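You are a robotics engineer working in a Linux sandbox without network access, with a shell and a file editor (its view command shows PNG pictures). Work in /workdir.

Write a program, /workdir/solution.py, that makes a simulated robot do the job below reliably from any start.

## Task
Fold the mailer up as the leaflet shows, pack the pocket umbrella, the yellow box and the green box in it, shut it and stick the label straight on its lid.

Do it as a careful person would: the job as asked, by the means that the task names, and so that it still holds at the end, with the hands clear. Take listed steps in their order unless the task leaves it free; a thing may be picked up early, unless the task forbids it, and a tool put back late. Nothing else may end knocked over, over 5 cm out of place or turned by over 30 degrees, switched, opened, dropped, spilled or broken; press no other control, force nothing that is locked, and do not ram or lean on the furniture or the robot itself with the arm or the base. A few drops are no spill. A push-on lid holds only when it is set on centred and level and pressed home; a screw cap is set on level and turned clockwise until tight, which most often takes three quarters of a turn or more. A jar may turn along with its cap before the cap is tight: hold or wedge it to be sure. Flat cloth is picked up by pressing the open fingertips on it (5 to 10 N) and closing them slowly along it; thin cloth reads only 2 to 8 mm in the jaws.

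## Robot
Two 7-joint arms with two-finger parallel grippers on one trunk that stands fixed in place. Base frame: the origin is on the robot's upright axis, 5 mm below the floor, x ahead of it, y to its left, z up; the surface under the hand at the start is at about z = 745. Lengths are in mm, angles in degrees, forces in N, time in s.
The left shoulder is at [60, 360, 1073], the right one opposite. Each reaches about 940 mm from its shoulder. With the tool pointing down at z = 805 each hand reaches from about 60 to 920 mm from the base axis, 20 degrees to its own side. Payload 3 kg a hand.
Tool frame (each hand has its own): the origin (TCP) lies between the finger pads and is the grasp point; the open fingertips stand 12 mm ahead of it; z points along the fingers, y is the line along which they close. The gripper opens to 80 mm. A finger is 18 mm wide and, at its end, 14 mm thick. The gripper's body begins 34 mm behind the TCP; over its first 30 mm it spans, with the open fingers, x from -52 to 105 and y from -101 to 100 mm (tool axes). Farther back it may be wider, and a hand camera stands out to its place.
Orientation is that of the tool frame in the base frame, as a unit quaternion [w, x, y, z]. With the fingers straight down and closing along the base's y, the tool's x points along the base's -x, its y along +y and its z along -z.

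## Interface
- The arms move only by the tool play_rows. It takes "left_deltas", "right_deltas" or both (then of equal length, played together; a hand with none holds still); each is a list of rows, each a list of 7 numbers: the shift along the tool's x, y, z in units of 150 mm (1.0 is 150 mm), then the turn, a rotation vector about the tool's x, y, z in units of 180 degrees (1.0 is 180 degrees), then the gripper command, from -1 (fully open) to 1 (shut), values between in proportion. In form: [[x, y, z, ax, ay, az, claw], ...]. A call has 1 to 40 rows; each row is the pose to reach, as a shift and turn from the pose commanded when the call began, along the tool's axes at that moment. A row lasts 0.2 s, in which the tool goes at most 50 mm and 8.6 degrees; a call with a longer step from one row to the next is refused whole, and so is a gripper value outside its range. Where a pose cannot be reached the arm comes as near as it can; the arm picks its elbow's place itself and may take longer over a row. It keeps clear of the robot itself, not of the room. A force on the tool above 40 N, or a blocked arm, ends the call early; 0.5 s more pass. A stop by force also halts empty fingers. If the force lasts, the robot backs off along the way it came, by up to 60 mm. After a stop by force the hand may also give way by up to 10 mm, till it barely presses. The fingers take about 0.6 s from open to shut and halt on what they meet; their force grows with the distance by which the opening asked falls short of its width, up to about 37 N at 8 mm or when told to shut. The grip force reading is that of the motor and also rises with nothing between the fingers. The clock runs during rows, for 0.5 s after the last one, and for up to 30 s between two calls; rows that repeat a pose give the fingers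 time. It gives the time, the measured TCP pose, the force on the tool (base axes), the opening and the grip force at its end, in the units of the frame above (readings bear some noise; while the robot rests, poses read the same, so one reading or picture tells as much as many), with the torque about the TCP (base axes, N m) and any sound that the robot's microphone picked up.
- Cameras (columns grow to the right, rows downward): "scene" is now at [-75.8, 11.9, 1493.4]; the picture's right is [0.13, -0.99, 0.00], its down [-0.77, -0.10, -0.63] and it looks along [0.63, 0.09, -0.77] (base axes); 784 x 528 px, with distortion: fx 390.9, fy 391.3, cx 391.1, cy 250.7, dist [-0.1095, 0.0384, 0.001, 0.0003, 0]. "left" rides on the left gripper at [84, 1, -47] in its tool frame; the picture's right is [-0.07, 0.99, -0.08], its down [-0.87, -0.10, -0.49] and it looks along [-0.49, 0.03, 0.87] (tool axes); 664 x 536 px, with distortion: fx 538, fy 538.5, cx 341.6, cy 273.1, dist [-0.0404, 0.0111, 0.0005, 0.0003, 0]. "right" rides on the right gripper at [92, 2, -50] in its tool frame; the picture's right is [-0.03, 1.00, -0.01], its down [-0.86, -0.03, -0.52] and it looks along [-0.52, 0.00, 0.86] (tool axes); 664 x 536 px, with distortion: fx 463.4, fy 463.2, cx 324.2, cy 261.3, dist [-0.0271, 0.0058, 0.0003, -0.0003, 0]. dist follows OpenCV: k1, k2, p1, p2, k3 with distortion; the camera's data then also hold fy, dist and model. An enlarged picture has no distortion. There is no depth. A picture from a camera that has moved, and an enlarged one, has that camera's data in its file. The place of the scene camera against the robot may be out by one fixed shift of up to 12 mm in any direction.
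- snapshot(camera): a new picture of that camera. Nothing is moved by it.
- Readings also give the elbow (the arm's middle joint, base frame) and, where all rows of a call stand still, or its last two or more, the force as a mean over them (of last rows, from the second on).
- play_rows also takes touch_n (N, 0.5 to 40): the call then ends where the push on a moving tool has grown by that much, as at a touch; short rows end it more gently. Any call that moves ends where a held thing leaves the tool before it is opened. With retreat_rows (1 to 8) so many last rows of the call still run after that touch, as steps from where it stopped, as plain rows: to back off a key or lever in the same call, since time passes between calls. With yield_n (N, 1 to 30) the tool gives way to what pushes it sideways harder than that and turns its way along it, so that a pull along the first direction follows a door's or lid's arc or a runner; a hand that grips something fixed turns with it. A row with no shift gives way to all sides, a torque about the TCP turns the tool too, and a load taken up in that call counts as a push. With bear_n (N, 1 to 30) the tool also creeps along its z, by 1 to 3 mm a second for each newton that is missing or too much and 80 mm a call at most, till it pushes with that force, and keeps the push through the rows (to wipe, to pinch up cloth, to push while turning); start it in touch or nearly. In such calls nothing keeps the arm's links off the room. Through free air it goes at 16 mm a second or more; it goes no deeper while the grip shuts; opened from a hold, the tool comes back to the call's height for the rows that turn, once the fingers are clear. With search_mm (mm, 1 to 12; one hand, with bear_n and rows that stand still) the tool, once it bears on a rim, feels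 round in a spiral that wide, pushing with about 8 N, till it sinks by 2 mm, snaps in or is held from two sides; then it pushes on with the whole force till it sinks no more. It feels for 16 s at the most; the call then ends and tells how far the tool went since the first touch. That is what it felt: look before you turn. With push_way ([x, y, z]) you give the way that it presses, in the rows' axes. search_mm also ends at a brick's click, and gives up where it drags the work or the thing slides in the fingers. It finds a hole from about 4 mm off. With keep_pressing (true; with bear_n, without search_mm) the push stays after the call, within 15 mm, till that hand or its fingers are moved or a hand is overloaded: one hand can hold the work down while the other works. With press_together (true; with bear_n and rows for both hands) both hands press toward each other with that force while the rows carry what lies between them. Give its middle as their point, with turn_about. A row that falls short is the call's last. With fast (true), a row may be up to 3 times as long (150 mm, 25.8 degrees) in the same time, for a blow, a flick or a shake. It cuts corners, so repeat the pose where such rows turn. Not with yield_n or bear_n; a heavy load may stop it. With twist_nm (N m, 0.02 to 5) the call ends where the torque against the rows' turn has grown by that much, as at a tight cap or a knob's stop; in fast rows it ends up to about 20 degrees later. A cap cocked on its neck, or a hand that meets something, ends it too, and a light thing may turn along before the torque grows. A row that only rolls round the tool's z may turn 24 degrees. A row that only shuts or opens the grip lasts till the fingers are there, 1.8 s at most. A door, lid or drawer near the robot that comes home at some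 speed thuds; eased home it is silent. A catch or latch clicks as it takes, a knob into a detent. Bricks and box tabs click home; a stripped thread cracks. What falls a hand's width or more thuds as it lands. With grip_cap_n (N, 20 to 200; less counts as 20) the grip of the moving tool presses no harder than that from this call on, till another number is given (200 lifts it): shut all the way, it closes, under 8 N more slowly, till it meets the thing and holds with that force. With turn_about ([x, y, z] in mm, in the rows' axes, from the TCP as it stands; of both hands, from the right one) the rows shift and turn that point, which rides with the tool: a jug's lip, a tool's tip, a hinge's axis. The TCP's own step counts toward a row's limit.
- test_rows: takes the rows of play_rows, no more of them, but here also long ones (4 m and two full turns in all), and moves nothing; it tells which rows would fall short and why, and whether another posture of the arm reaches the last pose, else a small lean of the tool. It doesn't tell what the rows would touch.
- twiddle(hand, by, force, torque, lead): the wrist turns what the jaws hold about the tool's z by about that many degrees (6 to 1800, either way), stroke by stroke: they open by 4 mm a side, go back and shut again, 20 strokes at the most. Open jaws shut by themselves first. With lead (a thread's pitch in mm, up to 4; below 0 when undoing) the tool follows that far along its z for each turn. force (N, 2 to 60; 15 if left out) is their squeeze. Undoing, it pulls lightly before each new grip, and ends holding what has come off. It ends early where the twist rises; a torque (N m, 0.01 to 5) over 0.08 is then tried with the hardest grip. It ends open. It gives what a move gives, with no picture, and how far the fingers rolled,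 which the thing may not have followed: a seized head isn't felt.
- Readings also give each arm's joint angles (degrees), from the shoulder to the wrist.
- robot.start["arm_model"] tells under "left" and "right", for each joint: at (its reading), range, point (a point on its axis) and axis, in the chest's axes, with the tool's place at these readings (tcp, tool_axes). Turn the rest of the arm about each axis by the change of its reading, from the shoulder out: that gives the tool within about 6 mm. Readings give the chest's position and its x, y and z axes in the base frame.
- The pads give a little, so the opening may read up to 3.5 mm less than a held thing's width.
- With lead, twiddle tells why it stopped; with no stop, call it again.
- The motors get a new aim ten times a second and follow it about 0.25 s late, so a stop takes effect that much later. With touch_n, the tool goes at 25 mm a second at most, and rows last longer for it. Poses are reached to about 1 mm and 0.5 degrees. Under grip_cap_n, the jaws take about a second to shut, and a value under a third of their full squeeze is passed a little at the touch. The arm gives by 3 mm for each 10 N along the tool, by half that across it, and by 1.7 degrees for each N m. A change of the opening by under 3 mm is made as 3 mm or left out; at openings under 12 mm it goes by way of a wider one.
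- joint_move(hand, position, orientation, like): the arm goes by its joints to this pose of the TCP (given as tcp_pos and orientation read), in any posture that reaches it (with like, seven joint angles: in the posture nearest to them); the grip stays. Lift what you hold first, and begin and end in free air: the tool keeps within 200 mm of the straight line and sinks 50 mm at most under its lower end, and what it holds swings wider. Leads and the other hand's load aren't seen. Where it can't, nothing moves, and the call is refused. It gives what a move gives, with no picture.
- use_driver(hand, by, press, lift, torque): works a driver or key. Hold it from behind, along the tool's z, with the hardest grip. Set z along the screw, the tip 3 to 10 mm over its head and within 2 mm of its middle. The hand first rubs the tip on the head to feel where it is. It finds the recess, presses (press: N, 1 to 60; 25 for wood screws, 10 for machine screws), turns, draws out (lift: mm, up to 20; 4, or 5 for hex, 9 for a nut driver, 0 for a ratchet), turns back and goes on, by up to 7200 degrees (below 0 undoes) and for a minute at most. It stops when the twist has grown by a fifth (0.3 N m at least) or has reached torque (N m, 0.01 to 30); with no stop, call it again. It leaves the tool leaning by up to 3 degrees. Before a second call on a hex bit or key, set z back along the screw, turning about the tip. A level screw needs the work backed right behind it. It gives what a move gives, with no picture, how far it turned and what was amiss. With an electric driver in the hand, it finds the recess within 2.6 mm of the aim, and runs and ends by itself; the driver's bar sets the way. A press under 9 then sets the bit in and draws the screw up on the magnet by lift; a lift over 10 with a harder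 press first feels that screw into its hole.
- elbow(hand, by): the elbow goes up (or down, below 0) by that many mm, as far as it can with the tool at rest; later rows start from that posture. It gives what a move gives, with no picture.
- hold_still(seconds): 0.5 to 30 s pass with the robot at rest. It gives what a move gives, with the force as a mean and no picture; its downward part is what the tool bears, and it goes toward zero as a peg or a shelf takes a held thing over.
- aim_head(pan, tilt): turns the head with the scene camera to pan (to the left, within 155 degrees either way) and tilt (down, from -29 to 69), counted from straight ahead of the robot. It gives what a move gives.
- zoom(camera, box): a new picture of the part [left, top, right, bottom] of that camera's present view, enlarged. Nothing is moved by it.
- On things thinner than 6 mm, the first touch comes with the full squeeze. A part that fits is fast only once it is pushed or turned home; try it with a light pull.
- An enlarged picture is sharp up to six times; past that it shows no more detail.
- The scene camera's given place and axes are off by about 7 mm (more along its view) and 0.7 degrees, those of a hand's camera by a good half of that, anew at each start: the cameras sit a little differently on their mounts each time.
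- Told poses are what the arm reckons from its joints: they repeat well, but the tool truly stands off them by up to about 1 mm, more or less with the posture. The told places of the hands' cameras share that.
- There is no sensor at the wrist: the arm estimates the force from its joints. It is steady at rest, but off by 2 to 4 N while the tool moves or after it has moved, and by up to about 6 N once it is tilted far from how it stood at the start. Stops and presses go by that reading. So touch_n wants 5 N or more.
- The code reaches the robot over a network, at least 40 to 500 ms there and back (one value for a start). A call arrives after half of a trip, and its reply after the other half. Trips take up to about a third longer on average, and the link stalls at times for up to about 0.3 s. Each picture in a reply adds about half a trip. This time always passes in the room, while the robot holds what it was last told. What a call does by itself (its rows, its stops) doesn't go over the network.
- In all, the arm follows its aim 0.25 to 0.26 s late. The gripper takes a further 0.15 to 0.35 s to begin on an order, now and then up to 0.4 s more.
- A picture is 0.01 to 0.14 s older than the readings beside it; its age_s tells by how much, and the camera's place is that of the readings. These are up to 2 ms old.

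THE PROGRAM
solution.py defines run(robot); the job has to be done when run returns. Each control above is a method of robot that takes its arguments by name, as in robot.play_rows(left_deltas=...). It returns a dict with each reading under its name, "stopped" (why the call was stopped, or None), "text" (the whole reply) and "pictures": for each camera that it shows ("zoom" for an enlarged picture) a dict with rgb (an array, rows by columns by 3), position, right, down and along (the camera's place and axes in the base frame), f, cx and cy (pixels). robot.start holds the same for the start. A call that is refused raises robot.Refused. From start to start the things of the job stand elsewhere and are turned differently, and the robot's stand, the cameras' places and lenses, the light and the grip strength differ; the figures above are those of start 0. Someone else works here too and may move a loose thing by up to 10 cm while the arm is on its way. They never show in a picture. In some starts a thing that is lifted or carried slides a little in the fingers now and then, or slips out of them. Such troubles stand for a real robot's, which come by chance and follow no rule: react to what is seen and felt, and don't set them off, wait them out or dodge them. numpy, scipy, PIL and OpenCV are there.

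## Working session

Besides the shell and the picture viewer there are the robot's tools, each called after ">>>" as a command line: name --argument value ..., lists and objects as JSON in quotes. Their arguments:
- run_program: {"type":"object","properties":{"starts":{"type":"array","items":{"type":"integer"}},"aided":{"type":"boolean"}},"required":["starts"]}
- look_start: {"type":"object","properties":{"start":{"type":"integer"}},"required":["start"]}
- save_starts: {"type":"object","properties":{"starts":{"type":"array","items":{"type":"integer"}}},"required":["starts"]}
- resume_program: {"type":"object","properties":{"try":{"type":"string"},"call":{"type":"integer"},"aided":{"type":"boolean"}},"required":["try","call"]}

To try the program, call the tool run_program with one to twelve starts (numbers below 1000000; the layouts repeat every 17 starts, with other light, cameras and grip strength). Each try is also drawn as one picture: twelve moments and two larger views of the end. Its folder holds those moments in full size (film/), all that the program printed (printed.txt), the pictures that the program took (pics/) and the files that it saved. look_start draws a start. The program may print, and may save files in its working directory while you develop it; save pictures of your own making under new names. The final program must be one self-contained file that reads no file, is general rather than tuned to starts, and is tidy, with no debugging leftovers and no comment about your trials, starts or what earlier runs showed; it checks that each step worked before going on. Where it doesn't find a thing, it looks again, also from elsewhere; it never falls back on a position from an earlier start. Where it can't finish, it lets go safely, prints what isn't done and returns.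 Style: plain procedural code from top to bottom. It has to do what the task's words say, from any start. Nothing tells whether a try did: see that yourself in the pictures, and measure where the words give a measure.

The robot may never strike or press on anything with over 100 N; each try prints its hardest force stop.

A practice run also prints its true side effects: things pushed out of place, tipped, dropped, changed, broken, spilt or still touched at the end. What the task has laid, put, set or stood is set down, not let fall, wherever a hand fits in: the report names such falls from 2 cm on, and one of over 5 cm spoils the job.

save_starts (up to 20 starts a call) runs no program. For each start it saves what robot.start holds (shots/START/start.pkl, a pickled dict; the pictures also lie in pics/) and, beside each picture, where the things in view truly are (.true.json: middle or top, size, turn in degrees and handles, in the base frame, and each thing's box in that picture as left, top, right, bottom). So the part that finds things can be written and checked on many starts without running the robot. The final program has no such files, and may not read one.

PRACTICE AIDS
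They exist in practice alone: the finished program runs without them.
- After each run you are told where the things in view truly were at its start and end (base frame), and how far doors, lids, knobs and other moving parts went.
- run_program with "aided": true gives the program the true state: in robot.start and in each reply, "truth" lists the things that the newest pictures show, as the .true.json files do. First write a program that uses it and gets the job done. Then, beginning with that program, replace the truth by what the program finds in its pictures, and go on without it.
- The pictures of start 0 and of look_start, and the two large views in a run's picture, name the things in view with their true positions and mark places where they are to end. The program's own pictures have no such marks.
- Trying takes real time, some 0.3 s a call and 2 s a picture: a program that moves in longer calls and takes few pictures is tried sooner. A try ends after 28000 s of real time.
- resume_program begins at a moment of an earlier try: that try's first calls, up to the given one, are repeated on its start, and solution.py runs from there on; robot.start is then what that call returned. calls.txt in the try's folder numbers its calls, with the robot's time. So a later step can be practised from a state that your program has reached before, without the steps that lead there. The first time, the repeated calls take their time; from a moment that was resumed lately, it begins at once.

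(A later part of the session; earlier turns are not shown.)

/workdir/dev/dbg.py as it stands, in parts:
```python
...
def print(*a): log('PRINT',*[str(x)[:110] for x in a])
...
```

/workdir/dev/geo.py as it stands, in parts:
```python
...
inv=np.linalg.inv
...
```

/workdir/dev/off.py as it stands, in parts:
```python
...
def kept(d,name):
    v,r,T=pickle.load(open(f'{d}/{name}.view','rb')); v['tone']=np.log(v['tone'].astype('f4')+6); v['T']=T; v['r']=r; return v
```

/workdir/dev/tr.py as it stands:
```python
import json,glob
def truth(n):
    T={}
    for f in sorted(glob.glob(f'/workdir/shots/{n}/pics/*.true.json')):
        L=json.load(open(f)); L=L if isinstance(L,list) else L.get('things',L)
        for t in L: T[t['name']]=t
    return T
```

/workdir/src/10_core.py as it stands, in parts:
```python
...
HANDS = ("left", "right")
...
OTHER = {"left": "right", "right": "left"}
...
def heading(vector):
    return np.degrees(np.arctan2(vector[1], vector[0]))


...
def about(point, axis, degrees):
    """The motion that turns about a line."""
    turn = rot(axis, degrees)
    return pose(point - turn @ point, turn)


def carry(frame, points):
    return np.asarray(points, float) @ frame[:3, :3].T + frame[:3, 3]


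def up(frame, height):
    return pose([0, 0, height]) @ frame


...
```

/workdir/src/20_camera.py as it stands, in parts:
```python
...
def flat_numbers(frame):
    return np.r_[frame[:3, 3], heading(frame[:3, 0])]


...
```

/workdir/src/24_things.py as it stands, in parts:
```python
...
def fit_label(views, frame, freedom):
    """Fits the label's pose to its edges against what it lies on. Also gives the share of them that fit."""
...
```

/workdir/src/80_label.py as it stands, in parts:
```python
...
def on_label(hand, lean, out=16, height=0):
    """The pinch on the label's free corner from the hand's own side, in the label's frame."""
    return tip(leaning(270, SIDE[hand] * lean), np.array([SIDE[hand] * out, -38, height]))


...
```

>>> run_program --starts '[231,232,233,234,235,236,237,238,239,240]'

```text
start 231: the program ran to its end; ended at 910 s after 406 calls; force stops 0; side effects: none; picture: runs/145_start231/film.png
truly, at the start (base frame, mm): mailer middle [406.0, 46.0, 748.0], turned -75.0 degrees; pocket umbrella middle [410.0, 414.0, 760.0], turned -107.0 degrees; mailer inside top [410.0, 47.0, 750.0], turned -75.0 degrees; yellow box middle [516.0, 348.0, 758.0], turned 144.0 degrees; green box middle [302.0, -269.0, 759.0], turned -22.0 degrees; label middle [381.0, -331.0, 822.0], turned -113.0 degrees; mailer left lid wing middle [550.0, 204.0, 748.0], turned to 0.0 degrees (shut 90.0, open 0.0); mailer left back ear middle [458.0, 193.0, 748.0], turned to 0.0 degrees (shut 90.0, open 0.0); mailer right inner wall middle [458.0, -143.0, 748.0], turned to 0.0 degrees (shut 90.0, open 0.0); label feeder middle [416.0, -346.0, 784.0], turned -113.0 degrees; mailer lid middle [579.0, 94.0, 748.0], turned to -0.0 degrees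 (shut 90.0, open 0.0); mailer left wall top middle [362.0, 205.0, 748.0], turned to 0.0 degrees (shut 90.0, open 0.0); mailer left outer wall middle [371.0, 174.0, 748.0], turned to 0.0 degrees (shut 90.0, open 0.0); mailer left inner wall middle [354.0, 236.0, 748.0], turned to 0.0 degrees (shut 90.0, open 0.0); mailer back wall middle [493.0, 71.0, 748.0], turned to -0.0 degrees (shut 90.0, open 0.0); mailer right back ear middle [526.0, -53.0, 748.0], turned to 0.0 degrees (shut 90.0, open 0.0)
truly, at the end (base frame, mm): label middle [523.0, -29.0, 806.0], turned -88.0 degrees; label feeder middle [416.0, -346.0, 784.0], turned -113.0 degrees
truly, parts that move: mailer left lid wing turns from 90 (shut) to 0 (open) degrees: 0 at the start, -0.4 to 120.1 on the way, 88.9 at the end; mailer left back ear turns from 90 (shut) to 0 (open) degrees: 0 at the start, 0 to 155.3 on the way, 89.5 at the end; mailer right inner wall turns from 90 (shut) to 0 (open) degrees: 0 at the start, 0 to 107.2 on the way, 89.5 at the end; mailer lid turns from 90 (shut) to 0 (open) degrees: -0 at the start, -26.9 to 91.5 on the way, 91.5 at the end; mailer left wall top turns from 90 (shut) to 0 (open) degrees: 0 at the start, 0 to 99.5 on the way, 89.3 at the end; mailer left outer wall turns from 90 (shut) to 0 (open) degrees: 0 at the start, 0 to 90.5 on the way, 89.5 at the end; mailer left inner wall turns from 90 (shut) to 0 (open) degrees: 0 at the start, 0 to 110 on the way, 90 at the end; mailer back wall turns from 90 (shut) to 0 (open) degrees: -0 at the start, -0 to 116.3 on the way, 90.7 at the end
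The mailer is folded, packed, shut and labelled.

start 232: the program ran to its end; ended at 971 s after 429 calls; force stops 1, the hardest at 40 N; side effects: none; picture: runs/145_start232/film.png
truly, at the start (base frame, mm): mailer middle [467.0, 166.0, 743.0], turned -2.0 degrees; pocket umbrella middle [529.0, 591.0, 754.0], turned 119.0 degrees; mailer inside top [467.0, 170.0, 744.0], turned -2.0 degrees; yellow box middle [287.0, 550.0, 753.0], turned -53.0 degrees; green box middle [323.0, -83.0, 753.0], turned -81.0 degrees; label middle [490.0, -182.0, 816.0], turned -85.0 degrees; mailer right front ear middle [591.0, 72.0, 743.0], turned to -0.0 degrees (shut 90.0, open 0.0); mailer right wall top middle [632.0, 160.0, 743.0], turned to 0.0 degrees (shut 90.0, open 0.0); mailer right inner wall middle [664.0, 159.0, 743.0], turned to 0.0 degrees (shut 90.0, open 0.0); mailer right outer wall middle [600.0, 161.0, 743.0], turned to 0.0 degrees (shut 90.0, open 0.0); leaflet middle [808.0, 207.0, 874.0], turned -85.0 degrees; mailer front wall middle [464.0, 76.0, 743.0], turned to 0.0 degrees (shut 90.0, open 0.0); label feeder middle [527.0, -179.0, 779.0], turned -85.0 degrees; mailer right back ear middle [597.0, 251.0, 743.0], turned to 0.0 degrees (shut 90.0, open 0.0); mailer tuck flap middle [476.0, 431.0, 743.0], turned to -0.0 degrees (shut 90.0, open 0.0); mailer lid middle [473.0, 345.0, 743.0], turned to -0.0 degrees (shut 90.0, open 0.0)
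truly, at the end (base frame, mm): mailer middle [499.0, 156.0, 743.0], turned -92.0 degrees; label middle [498.0, 133.0, 800.0], turned -93.0 degrees; mailer left wall top middle [502.0, 256.0, 801.0], turned to 90.8 degrees (shut 90.0, open 0.0); grease tin middle [387.0, -744.0, 873.0], turned -175.0 degrees; mailer left outer wall middle [502.0, 259.0, 772.0], turned to 89.5 degrees (shut 90.0, open 0.0); mailer left lid wing middle [502.0, 248.0, 777.0], turned to 88.9 degrees (shut 90.0, open 0.0); mailer left inner wall middle [502.0, 252.0, 772.0], turned to 88.5 degrees (shut 90.0, open 0.0); mailer lid middle [500.0, 156.0, 798.0], turned to 91.5 degrees (shut 90.0, open 0.0); mailer front wall middle [437.0, 158.0, 771.0], turned to 89.4 degrees (shut 90.0, open 0.0); mailer tuck flap middle [440.0, 157.0, 770.0], turned to 88.0 degrees (shut 90.0, open 0.0); label feeder middle [527.0, -179.0, 779.0], turned -85.0 degrees
truly, parts that move: mailer right front ear turns from 90 (shut) to 0 (open) degrees: -0 at the start, -0 to 158.7 on the way, 89.5 at the end; mailer right wall top turns from 90 (shut) to 0 (open) degrees: 0 at the start, 0 to 99.4 on the way, 88.1 at the end; mailer right inner wall turns from 90 (shut) to 0 (open) degrees: 0 at the start, 0 to 110.6 on the way, 91.2 at the end; mailer right outer wall turns from 90 (shut) to 0 (open) degrees: 0 at the start, 0 to 90.6 on the way, 89.5 at the end; mailer front wall turns from 90 (shut) to 0 (open) degrees: 0 at the start, 0 to 89.6 on the way, 89.4 at the end; mailer right back ear turns from 90 (shut) to 0 (open) degrees: 0 at the start, 0 to 153.8 on the way, 89.5 at the end; mailer tuck flap turns from 90 (shut) to 0 (open) degrees: -0 at the start, -0 to 114.6 on the way, 88 at the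 end; mailer lid turns from 90 (shut) to 0 (open) degrees: -0 at the start, -53.7 to 91.5 on the way, 91.5 at the end
The mailer is folded, packed, shut and labelled.

start 233: the program ran to its end; ended at 984 s after 483 calls; force stops 1, the hardest at 46 N; side effects: none; picture: runs/145_start233/film.png
truly, at the start (base frame, mm): mailer middle [644.0, -81.0, 750.0], turned 69.0 degrees; pocket umbrella middle [554.0, 376.0, 762.0], turned -14.0 degrees; mailer inside top [640.0, -80.0, 752.0], turned 69.0 degrees; yellow box middle [574.0, 222.0, 760.0], turned 81.0 degrees; green box middle [447.0, -356.0, 760.0], turned -126.0 degrees; label middle [537.0, -423.0, 824.0], turned -80.0 degrees; label feeder middle [574.0, -416.0, 786.0], turned -80.0 degrees; mailer right lid wing middle [514.0, 89.0, 750.0], turned to 0.0 degrees (shut 90.0, open 0.0); mailer left inner wall middle [575.0, -265.0, 750.0], turned to 0.0 degrees (shut 90.0, open 0.0); mailer right back ear middle [605.0, 69.0, 750.0], turned to 0.0 degrees (shut 90.0, open 0.0); mailer left wall top middle [586.0, -235.0, 750.0], turned to 0.0 degrees (shut 90.0, open 0.0); mailer left back ear middle [516.0, -169.0, 750.0], turned to 0.0 degrees (shut 90.0, open 0.0); mailer left outer wall middle [598.0, -205.0, 750.0], turned to 0.0 degrees (shut 90.0, open 0.0); mailer lid middle [476.0, -18.0, 750.0], turned to -0.0 degrees (shut 90.0, open 0.0); mailer right wall top middle [702.0, 73.0, 750.0], turned to 0.0 degrees (shut 90.0, open 0.0); mailer right inner wall middle [713.0, 103.0, 750.0], turned to 0.0 degrees (shut 90.0, open 0.0)
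truly, at the end (base frame, mm): label middle [521.0, -23.0, 808.0], turned -90.0 degrees; label feeder middle [574.0, -416.0, 786.0], turned -80.0 degrees
truly, parts that move: mailer right lid wing turns from 90 (shut) to 0 (open) degrees: 0 at the start, -0.1 to 120.6 on the way, 88.9 at the end; mailer left inner wall turns from 90 (shut) to 0 (open) degrees: 0 at the start, 0 to 106.4 on the way, 89.6 at the end; mailer right back ear turns from 90 (shut) to 0 (open) degrees: 0 at the start, 0 to 156.3 on the way, 89.5 at the end; mailer left wall top turns from 90 (shut) to 0 (open) degrees: 0 at the start, 0 to 99.4 on the way, 89.7 at the end; mailer left back ear turns from 90 (shut) to 0 (open) degrees: 0 at the start, 0 to 156.1 on the way, 89.5 at the end; mailer left outer wall turns from 90 (shut) to 0 (open) degrees: 0 at the start, 0 to 90.5 on the way, 89.5 at the end; mailer lid turns from 90 (shut) to 0 (open) degrees: -0 at the start, -48.5 to 91.5 on the way, 91.5 at the end; mailer right wall top turns from 90 (shut) to 0 (open) degrees: 0 at the start, 0 to 99.1 on the way, 89.5 at the end
Trying again: the left arm stopped: stopped in row 6 (left hand): the held thing left the tool; the commanded pose is now the measured one.
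The mailer is folded, packed, shut and labelled.

start 234: the program ran to its end; ended at 995 s after 411 calls; force stops 0; side effects: none; picture: runs/145_start234/film.png
truly, at the start (base frame, mm): mailer middle [637.0, -44.0, 739.0], turned 141.0 degrees; pocket umbrella middle [770.0, 370.0, 750.0], turned 63.0 degrees; mailer inside top [634.0, -47.0, 741.0], turned 141.0 degrees; yellow box middle [581.0, -418.0, 748.0], turned 56.0 degrees; green box middle [634.0, 238.0, 750.0], turned -59.0 degrees; label middle [756.0, -347.0, 813.0], turned -80.0 degrees; mailer left lid wing middle [612.0, -256.0, 739.0], turned to 0.0 degrees (shut 90.0, open 0.0); mailer tuck flap middle [471.0, -250.0, 739.0], turned to -0.0 degrees (shut 90.0, open 0.0); mailer lid middle [524.0, -184.0, 739.0], turned to -0.0 degrees (shut 90.0, open 0.0); mailer left back ear middle [680.0, -193.0, 739.0], turned to 0.0 degrees (shut 90.0, open 0.0); mailer back wall middle [580.0, -115.0, 739.0], turned to -0.0 degrees (shut 90.0, open 0.0); label feeder middle [793.0, -340.0, 775.0], turned -80.0 degrees; mailer right lid wing middle [435.0, -114.0, 739.0], turned to 0.0 degrees (shut 90.0, open 0.0); mailer left outer wall middle [740.0, -127.0, 739.0], turned to 0.0 degrees (shut 90.0, open 0.0); mailer right inner wall middle [484.0, 79.0, 739.0], turned to 0.0 degrees (shut 90.0, open 0.0); mailer right front ear middle [594.0, 105.0, 739.0], turned to -0.0 degrees (shut 90.0, open 0.0)
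truly, at the end (base frame, mm): label middle [580.0, -25.0, 797.0], turned -89.0 degrees
truly, parts that move: mailer left lid wing turns from 90 (shut) to 0 (open) degrees: 0 at the start, 0 to 120.4 on the way, 88.9 at the end; mailer tuck flap turns from 90 (shut) to 0 (open) degrees: -0 at the start, -0.8 to 114.6 on the way, 88 at the end; mailer lid turns from 90 (shut) to 0 (open) degrees: -0 at the start, -26.5 to 91.5 on the way, 91.5 at the end; mailer left back ear turns from 90 (shut) to 0 (open) degrees: 0 at the start, 0 to 156.3 on the way, 89.5 at the end; mailer back wall turns from 90 (shut) to 0 (open) degrees: -0 at the start, -0 to 116.7 on the way, 90.7 at the end; mailer right lid wing turns from 90 (shut) to 0 (open) degrees: 0 at the start, -0.3 to 119.7 on the way, 88.9 at the end; mailer left outer wall turns from 90 (shut) to 0 (open) degrees: 0 at the start, 0 to 90.5 on the way, 89.5 at the end; mailer right inner wall turns from 90 (shut) to 0 (open) degrees: 0 at the start, 0 to 109.4 on the way, 89.6 at the end
The mailer is folded, packed, shut and labelled.

start 235: the program ran to its end; ended at 848 s after 449 calls; force stops 0; side effects: none; picture: runs/145_start235/film.png
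truly, at the start (base frame, mm): mailer middle [429.0, -67.0, 748.0], turned -90.0 degrees; pocket umbrella middle [711.0, 260.0, 760.0], turned 83.0 degrees; mailer inside top [433.0, -67.0, 750.0], turned -90.0 degrees; yellow box middle [376.0, -401.0, 758.0], turned 104.0 degrees; green box middle [483.0, 343.0, 759.0], turned 50.0 degrees; label middle [503.0, -400.0, 822.0], turned -118.0 degrees; label feeder middle [537.0, -418.0, 784.0], turned -118.0 degrees; mailer right inner wall middle [430.0, -264.0, 748.0], turned to 0.0 degrees (shut 90.0, open 0.0); mailer right wall top middle [430.0, -232.0, 748.0], turned to 0.0 degrees (shut 90.0, open 0.0); mailer right outer wall middle [430.0, -200.0, 748.0], turned to 0.0 degrees (shut 90.0, open 0.0); mailer right back ear middle [519.0, -194.0, 748.0], turned to 0.0 degrees (shut 90.0, open 0.0); mailer right front ear middle [340.0, -195.0, 748.0], turned to -0.0 degrees (shut 90.0, open 0.0); mailer right lid wing middle [610.0, -180.0, 748.0], turned to 0.0 degrees (shut 90.0, open 0.0); mailer left inner wall middle [428.0, 130.0, 748.0], turned to 0.0 degrees (shut 90.0, open 0.0); mailer left back ear middle [518.0, 60.0, 748.0], turned to 0.0 degrees (shut 90.0, open 0.0); mailer left wall top middle [428.0, 98.0, 748.0], turned to 0.0 degrees (shut 90.0, open 0.0)
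truly, at the end (base frame, mm): label middle [514.0, -16.0, 806.0], turned -88.0 degrees; label feeder middle [537.0, -418.0, 784.0], turned -118.0 degrees
truly, parts that move: mailer right inner wall turns from 90 (shut) to 0 (open) degrees: 0 at the start, 0 to 107.7 on the way, 89.5 at the end; mailer right wall top turns from 90 (shut) to 0 (open) degrees: 0 at the start, 0 to 99.1 on the way, 89.8 at the end; mailer right outer wall turns from 90 (shut) to 0 (open) degrees: 0 at the start, 0 to 90.5 on the way, 89.5 at the end; mailer right back ear turns from 90 (shut) to 0 (open) degrees: 0 at the start, 0 to 155.1 on the way, 89.5 at the end; mailer right front ear turns from 90 (shut) to 0 (open) degrees: -0 at the start, -0 to 159.5 on the way, 89.5 at the end; mailer right lid wing turns from 90 (shut) to 0 (open) degrees: 0 at the start, 0 to 120.3 on the way, 88.9 at the end; mailer left inner wall turns from 90 (shut) to 0 (open) degrees: 0 at the start, 0 to 108.6 on the way, 90 at the end; mailer left back ear turns from 90 (shut) to 0 (open) degrees: 0 at the start, 0 to 157.6 on the way, 89.5 at the end
Trying again: the left arm stopped: stopped in row 7 (left hand): the held thing left the tool; the commanded pose is now the measured one.
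The mailer is folded, packed, shut and labelled.

start 236: the program ran to its end; ended at 786 s after 411 calls; force stops 0; side effects: none; picture: runs/145_start236/film.png
truly, at the start (base frame, mm): mailer middle [533.0, 74.0, 734.0], turned -84.0 degrees; pocket umbrella middle [733.0, 348.0, 745.0], turned -75.0 degrees; mailer inside top [537.0, 74.0, 735.0], turned -84.0 degrees; yellow box middle [611.0, -193.0, 744.0], turned 61.0 degrees; green box middle [427.0, 300.0, 745.0], turned 76.0 degrees; label middle [691.0, -352.0, 807.0], turned -93.0 degrees; mailer right inner wall middle [553.0, -122.0, 734.0], turned to 0.0 degrees (shut 90.0, open 0.0); mailer right wall top middle [550.0, -90.0, 734.0], turned to 0.0 degrees (shut 90.0, open 0.0); mailer right outer wall middle [546.0, -58.0, 734.0], turned to 0.0 degrees (shut 90.0, open 0.0); mailer right back ear middle [635.0, -43.0, 734.0], turned to 0.0 degrees (shut 90.0, open 0.0); mailer right front ear middle [457.0, -62.0, 734.0], turned to -0.0 degrees (shut 90.0, open 0.0); mailer left back ear middle [608.0, 210.0, 734.0], turned to 0.0 degrees (shut 90.0, open 0.0); mailer left wall top middle [515.0, 238.0, 734.0], turned to 0.0 degrees (shut 90.0, open 0.0); mailer left inner wall middle [512.0, 269.0, 734.0], turned to 0.0 degrees (shut 90.0, open 0.0); mailer left outer wall middle [519.0, 206.0, 734.0], turned to 0.0 degrees (shut 90.0, open 0.0); mailer right lid wing middle [724.0, -20.0, 734.0], turned to 0.0 degrees (shut 90.0, open 0.0)
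truly, at the end (base frame, mm): label middle [520.0, -18.0, 791.0], turned -92.0 degrees
truly, parts that move: mailer right inner wall turns from 90 (shut) to 0 (open) degrees: 0 at the start, 0 to 103.9 on the way, 89.2 at the end; mailer right wall top turns from 90 (shut) to 0 (open) degrees: 0 at the start, 0 to 99.2 on the way, 90.1 at the end; mailer right outer wall turns from 90 (shut) to 0 (open) degrees: 0 at the start, -0.1 to 90.5 on the way, 89.5 at the end; mailer right back ear turns from 90 (shut) to 0 (open) degrees: 0 at the start, 0 to 154 on the way, 89.5 at the end; mailer right front ear turns from 90 (shut) to 0 (open) degrees: -0 at the start, -1.3 to 157.6 on the way, 89.5 at the end; mailer left back ear turns from 90 (shut) to 0 (open) degrees: 0 at the start, 0 to 157.7 on the way, 89.5 at the end; mailer left wall top turns from 90 (shut) to 0 (open) degrees: 0 at the start, 0 to 99.3 on the way, 89.4 at the end; mailer left inner wall turns from 90 (shut) to 0 (open) degrees: 0 at the start, 0 to 104.5 on the way, 89.9 at the end
The mailer is folded, packed, shut and labelled.

start 237: the program ran to its end; ended at 856 s after 440 calls; force stops 0; side effects: none; picture: runs/145_start237/film.png
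truly, at the start (base frame, mm): mailer middle [478.0, -62.0, 739.0], turned -60.0 degrees; pocket umbrella middle [548.0, 335.0, 750.0], turned 126.0 degrees; mailer inside top [481.0, -60.0, 740.0], turned -60.0 degrees; yellow box middle [476.0, -403.0, 749.0], turned 175.0 degrees; green box middle [513.0, 198.0, 749.0], turned -43.0 degrees; label middle [593.0, -342.0, 812.0], turned -63.0 degrees; label feeder middle [627.0, -325.0, 775.0], turned -63.0 degrees; mailer tuck flap middle [706.0, 72.0, 739.0], turned to -0.0 degrees (shut 90.0, open 0.0); mailer left lid wing middle [576.0, 127.0, 739.0], turned to 0.0 degrees (shut 90.0, open 0.0); mailer lid middle [632.0, 29.0, 739.0], turned to -0.0 degrees (shut 90.0, open 0.0); mailer right inner wall middle [577.0, -232.0, 739.0], turned to 0.0 degrees (shut 90.0, open 0.0); mailer right wall top middle [561.0, -205.0, 739.0], turned to 0.0 degrees (shut 90.0, open 0.0); mailer right front ear middle [465.0, -217.0, 739.0], turned to -0.0 degrees (shut 90.0, open 0.0); mailer left back ear middle [490.0, 93.0, 739.0], turned to 0.0 degrees (shut 90.0, open 0.0); leaflet middle [918.0, 24.0, 870.0], turned -85.0 degrees; mailer back wall middle [556.0, -16.0, 739.0], turned to -0.0 degrees (shut 90.0, open 0.0)
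truly, at the end (base frame, mm): label middle [513.0, -8.0, 796.0], turned -90.0 degrees; label feeder middle [627.0, -325.0, 775.0], turned -63.0 degrees
truly, parts that move: mailer tuck flap turns from 90 (shut) to 0 (open) degrees: -0 at the start, -1.2 to 113.6 on the way, 88 at the end; mailer left lid wing turns from 90 (shut) to 0 (open) degrees: 0 at the start, -0.3 to 120.1 on the way, 88.9 at the end; mailer lid turns from 90 (shut) to 0 (open) degrees: -0 at the start, -53.5 to 91.5 on the way, 91.5 at the end; mailer right inner wall turns from 90 (shut) to 0 (open) degrees: 0 at the start, 0 to 107.5 on the way, 90 at the end; mailer right wall top turns from 90 (shut) to 0 (open) degrees: 0 at the start, 0 to 99.1 on the way, 89.3 at the end; mailer right front ear turns from 90 (shut) to 0 (open) degrees: -0 at the start, -0 to 158.5 on the way, 89.5 at the end; mailer left back ear turns from 90 (shut) to 0 (open) degrees: 0 at the start, 0 to 157 on the way, 89.5 at the end; mailer back wall turns from 90 (shut) to 0 (open) degrees: -0 at the start, -0 to 117.4 on the way, 90.7 at the end
The mailer is folded, packed, shut and labelled.

start 238: the program ran to its end; ended at 884 s after 427 calls; force stops 0; side effects: none; picture: runs/145_start238/film.png
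truly, at the start (base frame, mm): mailer middle [448.0, 7.0, 746.0], turned -98.0 degrees; pocket umbrella middle [624.0, 366.0, 758.0], turned 28.0 degrees; mailer inside top [452.0, 7.0, 748.0], turned -98.0 degrees; yellow box middle [503.0, -313.0, 757.0], turned -140.0 degrees; green box middle [476.0, 403.0, 757.0], turned 157.0 degrees; label middle [656.0, -280.0, 820.0], turned -130.0 degrees; mailer left inner wall middle [474.0, 202.0, 746.0], turned to 0.0 degrees (shut 90.0, open 0.0); mailer left wall top middle [469.0, 171.0, 746.0], turned to 0.0 degrees (shut 90.0, open 0.0); mailer left outer wall middle [465.0, 139.0, 746.0], turned to 0.0 degrees (shut 90.0, open 0.0); mailer right inner wall middle [422.0, -188.0, 746.0], turned to 0.0 degrees (shut 90.0, open 0.0); mailer right back ear middle [520.0, -131.0, 746.0], turned to 0.0 degrees (shut 90.0, open 0.0); mailer right wall top middle [426.0, -156.0, 746.0], turned to 0.0 degrees (shut 90.0, open 0.0); mailer left back ear middle [553.0, 122.0, 746.0], turned to 0.0 degrees (shut 90.0, open 0.0); mailer right outer wall middle [430.0, -124.0, 746.0], turned to 0.0 degrees (shut 90.0, open 0.0); mailer left front ear middle [376.0, 145.0, 746.0], turned to -0.0 degrees (shut 90.0, open 0.0); label feeder middle [685.0, -305.0, 782.0], turned -130.0 degrees
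truly, at the end (base frame, mm): label middle [495.0, 1.0, 804.0], turned -91.0 degrees; mailer left wall top middle [495.0, 125.0, 805.0], turned to 89.5 degrees (shut 90.0, open 0.0); label feeder middle [685.0, -305.0, 782.0], turned -130.0 degrees
truly, parts that move: mailer left inner wall turns from 90 (shut) to 0 (open) degrees: 0 at the start, 0 to 107.8 on the way, 89.8 at the end; mailer left wall top turns from 90 (shut) to 0 (open) degrees: 0 at the start, 0 to 99.5 on the way, 89.5 at the end; mailer left outer wall turns from 90 (shut) to 0 (open) degrees: 0 at the start, 0 to 90.5 on the way, 89.5 at the end; mailer right inner wall turns from 90 (shut) to 0 (open) degrees: 0 at the start, 0 to 106.4 on the way, 90 at the end; mailer right back ear turns from 90 (shut) to 0 (open) degrees: 0 at the start, 0 to 154.2 on the way, 89.5 at the end; mailer right wall top turns from 90 (shut) to 0 (open) degrees: 0 at the start, 0 to 99.4 on the way, 89.3 at the end; mailer left back ear turns from 90 (shut) to 0 (open) degrees: 0 at the start, 0 to 157.3 on the way, 89.5 at the end; mailer right outer wall turns from 90 (shut) to 0 (open) degrees: 0 at the start, 0 to 90.5 on the way, 89.5 at the end
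The mailer is folded, packed, shut and labelled.

start 239: the program ran to its end; ended at 836 s after 400 calls; force stops 0; side effects: none; picture: runs/145_start239/film.png
truly, at the start (base frame, mm): mailer middle [443.0, -82.0, 743.0], turned -105.0 degrees; pocket umbrella middle [644.0, 210.0, 754.0], turned -65.0 degrees; mailer inside top [447.0, -83.0, 744.0], turned -105.0 degrees; yellow box middle [668.0, 362.0, 752.0], turned -12.0 degrees; green box middle [361.0, -380.0, 753.0], turned -114.0 degrees; label middle [652.0, -321.0, 816.0], turned -101.0 degrees; label feeder middle [689.0, -328.0, 779.0], turned -101.0 degrees; mailer right lid wing middle [588.0, -239.0, 743.0], turned to 0.0 degrees (shut 90.0, open 0.0); mailer left inner wall middle [495.0, 108.0, 743.0], turned to 0.0 degrees (shut 90.0, open 0.0); mailer left wall top middle [487.0, 77.0, 743.0], turned to 0.0 degrees (shut 90.0, open 0.0); mailer right back ear middle [496.0, -228.0, 743.0], turned to 0.0 degrees (shut 90.0, open 0.0); mailer left outer wall middle [478.0, 46.0, 743.0], turned to 0.0 degrees (shut 90.0, open 0.0); mailer lid middle [616.0, -129.0, 743.0], turned to -0.0 degrees (shut 90.0, open 0.0); mailer tuck flap middle [699.0, -152.0, 743.0], turned to -0.0 degrees (shut 90.0, open 0.0); mailer left back ear middle [563.0, 17.0, 743.0], turned to 0.0 degrees (shut 90.0, open 0.0); mailer left front ear middle [391.0, 65.0, 743.0], turned to -0.0 degrees (shut 90.0, open 0.0)
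truly, at the end (base frame, mm): label middle [518.0, -8.0, 800.0], turned -94.0 degrees; label feeder middle [689.0, -328.0, 779.0], turned -101.0 degrees
truly, parts that move: mailer right lid wing turns from 90 (shut) to 0 (open) degrees: 0 at the start, 0 to 120.1 on the way, 88.9 at the end; mailer left inner wall turns from 90 (shut) to 0 (open) degrees: 0 at the start, 0 to 107.2 on the way, 89.9 at the end; mailer left wall top turns from 90 (shut) to 0 (open) degrees: 0 at the start, 0 to 99.4 on the way, 89.4 at the end; mailer right back ear turns from 90 (shut) to 0 (open) degrees: 0 at the start, 0 to 153.7 on the way, 89.5 at the end; mailer left outer wall turns from 90 (shut) to 0 (open) degrees: 0 at the start, 0 to 90.5 on the way, 89.5 at the end; mailer lid turns from 90 (shut) to 0 (open) degrees: -0 at the start, -26.7 to 91.5 on the way, 91.5 at the end; mailer tuck flap turns from 90 (shut) to 0 (open) degrees: -0 at the start, -0.6 to 114.9 on the way, 88 at the end; mailer left back ear turns from 90 (shut) to 0 (open) degrees: 0 at the start, 0 to 157.3 on the way, 89.5 at the end
The mailer is folded, packed, shut and labelled.

start 240: the program ran to its end; ended at 941 s after 432 calls; force stops 1, the hardest at 40 N; side effects: none; picture: runs/145_start240/film.png
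truly, at the start (base frame, mm): mailer middle [541.0, -32.0, 748.0], turned 103.0 degrees; pocket umbrella middle [609.0, 430.0, 760.0], turned -65.0 degrees; mailer inside top [537.0, -33.0, 750.0], turned 103.0 degrees; yellow box middle [541.0, 294.0, 758.0], turned 149.0 degrees; green box middle [438.0, -290.0, 758.0], turned -79.0 degrees; label middle [534.0, -370.0, 822.0], turned -53.0 degrees; mailer right inner wall middle [497.0, 159.0, 748.0], turned to 0.0 degrees (shut 90.0, open 0.0); mailer right wall top middle [504.0, 128.0, 748.0], turned to 0.0 degrees (shut 90.0, open 0.0); mailer right front ear middle [599.0, 112.0, 748.0], turned to -0.0 degrees (shut 90.0, open 0.0); mailer right outer wall middle [511.0, 97.0, 748.0], turned to 0.0 degrees (shut 90.0, open 0.0); label feeder middle [564.0, -347.0, 784.0], turned -53.0 degrees; mailer left back ear middle [483.0, -176.0, 748.0], turned to 0.0 degrees (shut 90.0, open 0.0); mailer left lid wing middle [391.0, -184.0, 748.0], turned to 0.0 degrees (shut 90.0, open 0.0); mailer left inner wall middle [586.0, -224.0, 748.0], turned to 0.0 degrees (shut 90.0, open 0.0); mailer left wall top middle [579.0, -193.0, 748.0], turned to 0.0 degrees (shut 90.0, open 0.0); mailer left outer wall middle [571.0, -161.0, 748.0], turned to 0.0 degrees (shut 90.0, open 0.0)
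truly, at the end (base frame, mm): label middle [519.0, -27.0, 806.0], turned -91.0 degrees; label feeder middle [564.0, -347.0, 784.0], turned -53.0 degrees
truly, parts that move: mailer right inner wall turns from 90 (shut) to 0 (open) degrees: 0 at the start, 0 to 110 on the way, 91.1 at the end; mailer right wall top turns from 90 (shut) to 0 (open) degrees: 0 at the start, 0 to 99.3 on the way, 88.2 at the end; mailer right front ear turns from 90 (shut) to 0 (open) degrees: -0 at the start, -0 to 159.8 on the way, 89.5 at the end; mailer right outer wall turns from 90 (shut) to 0 (open) degrees: 0 at the start, 0 to 90.5 on the way, 89.5 at the end; mailer left back ear turns from 90 (shut) to 0 (open) degrees: 0 at the start, 0 to 158.2 on the way, 89.5 at the end; mailer left lid wing turns from 90 (shut) to 0 (open) degrees: 0 at the start, -0.3 to 119.6 on the way, 88.9 at the end; mailer left inner wall turns from 90 (shut) to 0 (open) degrees: 0 at the start, 0 to 106.7 on the way, 89.1 at the end; mailer left wall top turns from 90 (shut) to 0 (open) degrees: 0 at the start, 0 to 99.4 on the way, 90.2 at the end
The mailer is folded, packed, shut and labelled.
```

```bash
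cd /workdir; for d in runs/145*; do echo $d; cut -c1-200 $d/printed.txt; done
```

```text
runs/145_start231
The mailer is folded, packed, shut and labelled.
runs/145_start232
The mailer is folded, packed, shut and labelled.
runs/145_start233
Trying again: the left arm stopped: stopped in row 6 (left hand): the held thing left the tool; the commanded pose is now the measured one.
The mailer is folded, packed, shut and labelled.
runs/145_start234
The mailer is folded, packed, shut and labelled.
runs/145_start235
Trying again: the left arm stopped: stopped in row 7 (left hand): the held thing left the tool; the commanded pose is now the measured one.
The mailer is folded, packed, shut and labelled.
runs/145_start236
The mailer is folded, packed, shut and labelled.
runs/145_start237
The mailer is folded, packed, shut and labelled.
runs/145_start238
The mailer is folded, packed, shut and labelled.
runs/145_start239
The mailer is folded, packed, shut and labelled.
runs/145_start240
The mailer is folded, packed, shut and labelled.
```

```bash
cd /workdir; ls runs/145_start231/pics/*.png | tail -16 | xargs -n1 basename | tr '\n' ' '; cat > dev/ends.py <<'E'
import sys,glob
from PIL import Image,ImageDraw
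ds=sorted(glob.glob(f'/workdir/runs/{sys.argv[1]}*')); W,H=262,196
im=Image.new('RGB',(W*6,H*((len(ds)+1)//2)))
for i,d in enumerate(ds):
    z=sorted(glob.glob(d+'/pics/*zoom.png')); l=sorted(glob.glob(d+'/pics/*left.png')); f=sorted(glob.glob(d+'/film/*.png'))
    for j,p in enumerate((z[-7],l[-1],f[-1])):
        a=Image.open(p).convert('RGB')
        if j==2: w,h=a.size; a=a.crop((w*.18,h*.16,w*.82,h*.78))
        im.paste(a.resize((W,H),Image.LANCZOS),((i%2*3+j)*W,i//2*H))
    ImageDraw.Draw(im).text((i%2*3*W+3,i//2*H+3),d[-3:],fill=(255,0,0))
im.save('/workdir/pics/v.png')
E
python3 dev/ends.py 145
```

```text
305_left.png 306_zoom.png 308_left.png 320_zoom.png 321_scene.png 322_zoom.png 356_zoom.png 368_zoom.png 387_zoom.png 388_scene.png 389_zoom.png 390_zoom.png 393_left.png 402_right.png 420_left.png 451_left.png 
```

View /workdir/pics/v.png

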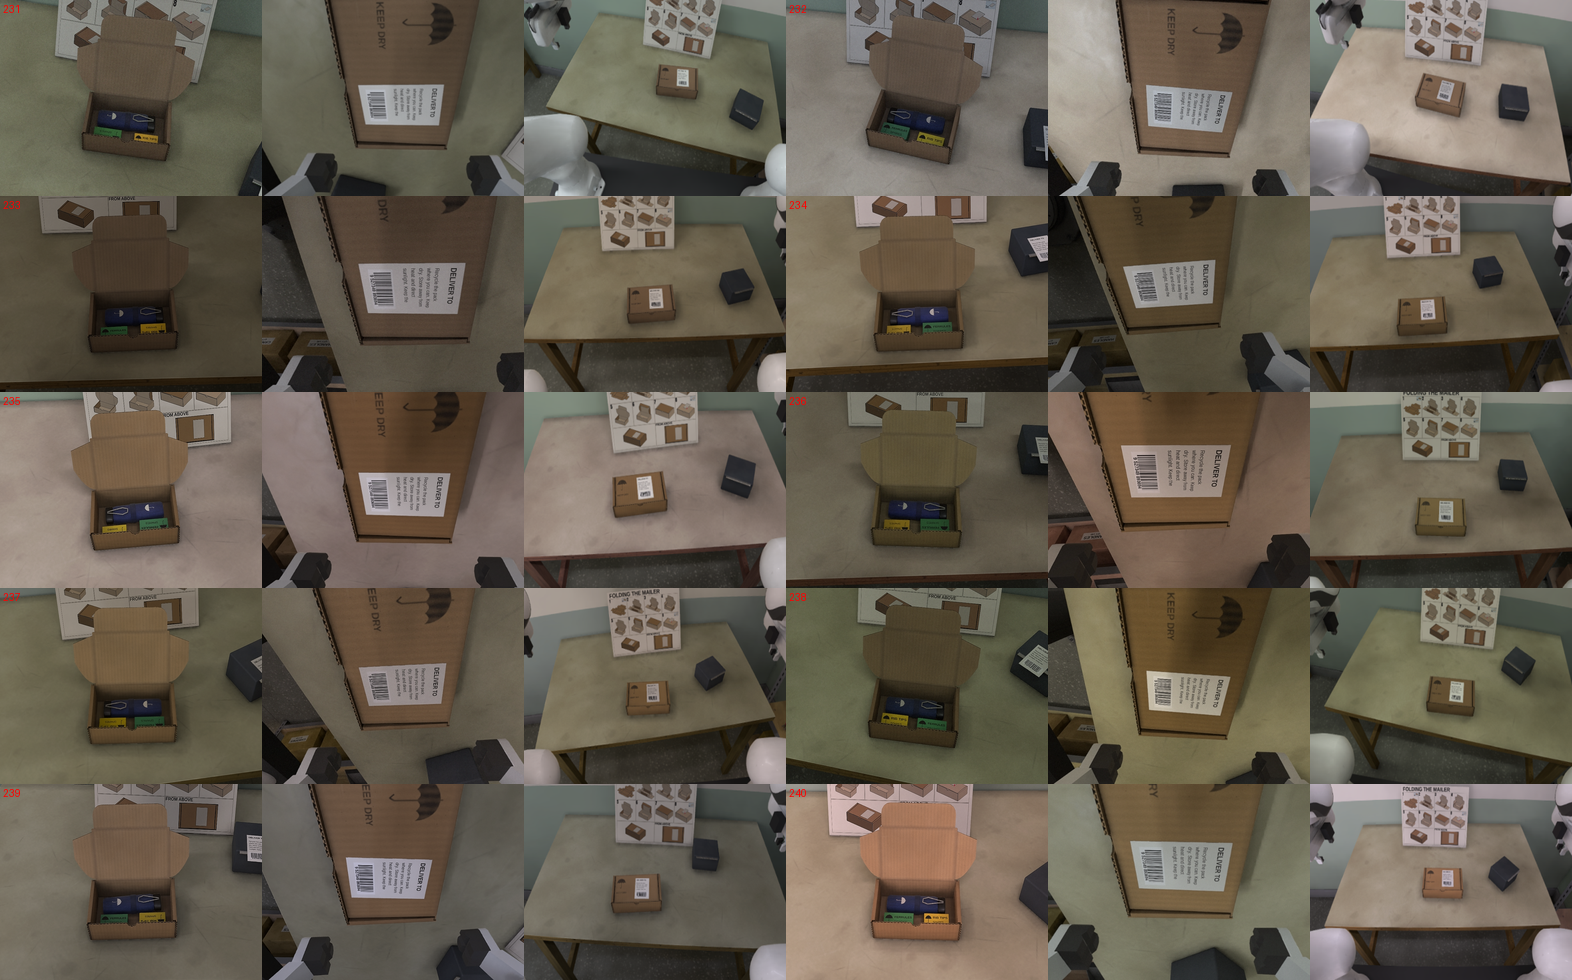

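```bash
cd /workdir; mkdir -p dev/bak/src145; cp src/* dev/bak/src145; for r in 139 143; do G="held [0-9]|label on box" W=200 dev/lg $r | sed -E 's/\[[0-9]+ [a-z_]+\] //g; s/\[[0-9.]+, [0-9.]+\]//; s/label on box//; s/#[0-9]+//; s/  +/ /g' | awk '/runs/{printf "\n%s",substr($0,24);n=0;next}{n++; if(n==1) sub(/.*err/,"feed"); if(n==4) sub(/\].*/,"]"); printf " |%s",$0}'; done; sed -n '/def kept/,+8p' dev/off.py
```

```text
213 |feed [-0.1 0.7 -0.1 0.5] |held 0.74 [ 1.8 -1.7 0. 1.4] | [24. -0.6 59. -1. ] 2 1.0 err [-0.1 -0.2 1.2 -0.9] | [25. 0.4 59. -1. ]
217 |feed [-0.6 -1. 0.8 0.5] |held 0.78 [ 1.6 -1.1 0. 1.1] | [26. -0.5 58. -2. ] 2 1.0 err [-0.8 0.5 2.2 -0.9] | [26. 0.5 58. -2. ]
218 |feed [ 0.3 0.1 0.4 -0.3] |held 0.75 [ 1. -0.3 0. 0.8] | [24. 1. 59. 1.] 3 0.85 err [-1.7 0.6 0.8 -0.2] | [25. 1. 59. 1.]
219 |feed [-0.4 -1.3 2.8 -0.4] |held 0.6 [-0.5 1.7 0. 1.7] | [24. 0.8 59. 0. ] 2 1.0 err [-1.3 1.1 2. -1.2] | [24. 1.8 59. 0. ]
220 |feed [-0.1 0.9 2.3 0. ] |held 0.78 [-1.2 -1.3 0. 0.8] | [24. 0.6 59. -2. ] 2 1.0 err [-0.2 0. 1.7 -1.3] | [24. 0.6 59. -2. ]
221 |feed [-0.4 -1.5 1.9 -0.2] |held 0.75 [-2.6 1.7 0. 1.8] | [25. -0.6 59. -1. ] 2 1.0 err [-2. 0.8 1.4 -0.7] | [25. 0.4 59. 0. ]
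222
223 |feed [-0.7 -0.1 0.5 0. ] |held 0.76 [ 2.1 -1. 0. 0.7] | [24. 0.6 59. 1. ] 2 1.0 err [-0.9 -0.1 1.4 -1.4] | [24. 0.6 59. 1. ]
222 |feed [-0.4 -1. 2.9 0.6] |held 0.76 [ 3.6 0.1 -0. 0.6] | [22. -0.4 59. -3. ] 2 1.0 err [-0.2 0.2 1.5 -1.1] | [22. -0.4 59. -3. ]
224 |feed [ 0.3 -1.8 3.8 0.2] |held 0.73 [-2.2 2.9 0. 0.6] | [24. -1. 60. -2.] 3 0.84 err [-0.3 0.4 0.6 -0.2] | [24. -1. 59. -1.]
225 |feed [-1.5 -0.4 3.2 -0.2] |held 0.73 [2.8 0.5 0. 1.8] | [24. 2. 59. 1.] 2 0.99 err [-0.3 0.1 1.7 -0.7] | [24. 3. 59. 1.]
226 |feed [-5.5 -0.2 1.8 1. ] |held 0.65 [ 2.2 -1. 0. 1.8] | [28. 1. 59. 0.] 2 1.0 err [-1.3 0.7 1. -1.1] | [29. 2. 59. 0.]
227 |feed [-0.9 -1. 3.2 -0.3] |held 0.77 [0.3 2.5 0. 1. ] | [25. -1. 59. -2.] 3 1.0 err [-0.3 1.7 1.2 -2.1] | [25. -1. 59. -2.]
228 |feed [-0.4 -1.5 2.9 -0.6] |held 0.77 [0.9 1.9 0. 1.2] | [24. 1. 59. 1.] 2 1.0 err [-1.1 -0.2 1. -1.5] | [24. 1. 59. 1.]
229 |feed [-0.5 3.2 -0.8 0.3] |held 0.76 [ 2.6 -2.4 -0. 1.2] | [23. 0.4 59. -2. ] 2 1.0 err [-0.6 0.5 0.9 -0.6] | [23. 0.4 59. -2. ]
230 |feed [-0.1 -0.1 0.9 0.1] |held 0.78 [-0.9 0. -0. 1.8] | [25. 1. 59. -1.] 2 0.96 err [-0.2 -0.3 0.6 -0.6] | [25. 1. 59. -1.]def kept(d,name):
    v,r,T=pickle.load(open(f'{d}/{name}.view','rb')); v['tone']=np.log(v['tone'].astype('f4')+6); v['T']=T; v['r']=r; return v
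```

```bash
cd /workdir/dev; cat > t61.py <<'E'
exec(open('off.py').read())
for d in sorted(glob.glob('/workdir/runs/13[79]*')+glob.glob('/workdir/runs/143*')):
    f=glob.glob(d+'/*held0.view'); g=sorted(glob.glob(d+'/*laid0.view'))
    if not f or not g: continue
    v=kept(d,os.path.basename(f[0])[:-5]); w=kept(d,os.path.basename(g[-1])[:-5]); s=v['state']; hand=OTHER[v['camera']]
    planned = about(-38 * Y, X, 2) @ up(on_label(hand, 94), 2); L0=s['aim'][hand]@inv(planned)
    L,sh=fit_label([v],L0,[5,5,0,5]); T=v['T']['label']; B=s['box']
    print(d[-12:],hand,'box est %.1f true %.0f end %.0f'%(heading(B[:3,0]),v['T']['mailer']['yaw'],w['T']['mailer']['yaw']),'held est %.1f true %.0f tilt %s'%(heading(L[:3,0]),T['yaw'],T['tilt']),'est-true %.1f'%(heading(L[:3,0])-T['yaw']),'end',w['T']['label']['yaw'],'end-planned %.1f'%(w['T']['label']['yaw']-heading(B[:3,0])))
E
python3 t61.py
```

```text
137_start208 right box est -90.3 true -90 end -90 held est -89.1 true -91 tilt 42 est-true 1.9 end -91.0 end-planned -0.7
137_start210 right box est -92.2 true -92 end -92 held est -91.0 true -92 tilt 43 est-true 1.0 end -93.0 end-planned -0.8
137_start212 right box est -89.4 true -90 end -90 held est -88.1 true -90 tilt 42 est-true 1.9 end -90.0 end-planned -0.6
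137_start215 right box est -89.3 true -90 end -90 held est -87.8 true -90 tilt 42 est-true 2.2 end -91.0 end-planned -1.7
137_start216 right box est -88.7 true -89 end -89 held est -88.0 true -90 tilt 42 est-true 2.0 end -88.0 end-planned 0.7
139_start213 right box est -90.5 true -91 end -91 held est -88.7 true -91 tilt 42 est-true 2.3 end -92.0 end-planned -1.5
139_start217 right box est -89.2 true -89 end -89 held est -87.7 true -90 tilt 42 est-true 2.3 end -91.0 end-planned -1.8
139_start218 right box est -89.4 true -90 end -90 held est -88.3 true -90 tilt 42 est-true 1.7 end -89.0 end-planned 0.4
139_start219 right box est -91.9 true -92 end -92 held est -89.6 true -91 tilt 42 est-true 1.4 end -92.0 end-planned -0.1
139_start220 right box est -89.0 true -89 end -89 held est -88.0 true -90 tilt 42 est-true 2.0 end -91.0 end-planned -2.0
139_start221 right box est -91.1 true -91 end -91 held est -88.7 true -91 tilt 42 est-true 2.3 end -91.0 end-planned 0.1
139_start223 right box est -89.4 true -89 end -89 held est -88.4 true -90 tilt 42 est-true 1.6 end -88.0 end-planned 1.4
143_start222 right box est -89.0 true -89 end -89 held est -88.2 true -90 tilt 42 est-true 1.8 end -92.0 end-planned -3.0
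143_start224 right box est -89.6 true -90 end -90 held est -88.9 true -90 tilt 42 est-true 1.1 end -91.0 end-planned -1.4
143_start225 right box est -89.2 true -90 end -90 held est -86.8 true -89 tilt 42 est-true 2.2 end -89.0 end-planned 0.2
143_start226 right box est -89.3 true -90 end -90 held est -86.9 true -90 tilt 42 est-true 3.1 end -90.0 end-planned -0.7
143_start227 right box est -90.6 true -90 end -90 held est -89.3 true -90 tilt 42 est-true 0.7 end -92.0 end-planned -1.4
143_start228 right box est -89.7 true -90 end -90 held est -88.1 true -90 tilt 42 est-true 1.9 end -89.0 end-planned 0.7
143_start229 right box est -90.7 true -91 end -91 held est -89.1 true -91 tilt 42 est-true 1.9 end -93.0 end-planned -2.3
143_start230 right box est -89.8 true -90 end -90 held est -87.4 true -90 tilt 42 est-true 2.6 end -91.0 end-planned -1.2
```

```bash
cd /workdir/dev; cat > t62.py <<'E'
exec(open('off.py').read())
from multiprocessing import Pool
V=[]
for d in sorted(glob.glob('/workdir/runs/1[1-4]*')):
    f=glob.glob(d+'/*held0.view')
    if f:
        v=kept(d,os.path.basename(f[0])[:-5])
        if 'label' in v['T'] and (v['camera']=='right' or d[14:17]>'138'): V.append(v)
print([v['camera'][0] for v in V])
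def job(a):
    out={h:[] for h in HANDS}
    for v in V:
        s=v['state']; hand=OTHER[v['camera']]; planned = about(-38 * Y, X, a[0]) @ up(on_label(hand, a[1]), a[2]); L0=s['aim'][hand]@inv(planned)
        L,sh=fit_label([v],L0,[5,5,0,5]); T=v['T']['label']
        if sh>.2: out[hand].append([sh*100,heading(L[:3,0])-T['yaw'],flat_numbers(inv(L0)@L)[3],*carry(inv(L),T['centre'])])
    return a,*[(len(out[h]),np.mean(out[h],0).round(1),np.std(out[h],0)[1].round(1)) for h in HANDS[::-1] if out[h]]
with Pool(2) as p:
    for r in p.imap(job,list(product((0,2,4,6),(94,),(2,)))+[(2,91,2),(2,97,2),(2,94,0),(2,94,4)]): print(r[0],*r[1],'|',*(r[2] if len(r)>2 else ()))
E
python3 t62.py
```

```text
['r', 'r', 'r', 'r', 'l', 'l', 'l', 'l', 'l', 'l', 'l', 'l', 'l', 'l', 'l', 'l', 'l', 'l', 'l']
(0, 94, 2) 15 [68.8  3.2  2.1  0.1  0.8 -1.7] 0.7 | 4 [49.  -3.  -2.3  1.   0.6 -2.6] 1.1
(2, 94, 2) 15 [74.1  1.9  1.2 -0.5  0.5 -0.3] 0.6 | 4 [51.6 -1.8 -1.5  1.6  0.2 -1.3] 1.2
(4, 94, 2) 15 [66.7  0.8  0.3 -1.2 -0.   1. ] 0.5 | 4 [48.7 -0.2 -0.3  2.2 -0.4 -0.1] 1.1
(6, 94, 2) 15 [54.3 -0.2 -0.4 -1.8 -0.9  2.4] 0.7 | 4 [43.   1.6  1.1  2.9 -1.1  1.2] 1.2
(2, 91, 2) 15 [61.5  0.9  0.5  0.4  0.6 -1.2] 0.5 | 4 [42.7 -0.7 -0.7  0.5  0.7 -2.2] 0.8
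(2, 97, 2) 15 [72.2  2.5  1.5 -1.1  0.6  0.5] 0.6 | 4 [49.2 -2.  -1.5  2.3 -0.1 -0.4] 0.9
(2, 94, 0) 15 [72.   2.3  1.5  0.4  0.5 -2.3] 0.6 | 4 [51.6 -2.  -1.6  0.6  0.5 -3.3] 1.0
(2, 94, 4) 15 [65.6  1.8  1.1 -1.4  0.4  1.7] 0.6 | 4 [46.4 -1.6 -1.3  2.5 -0.   0.7] 1.1
```

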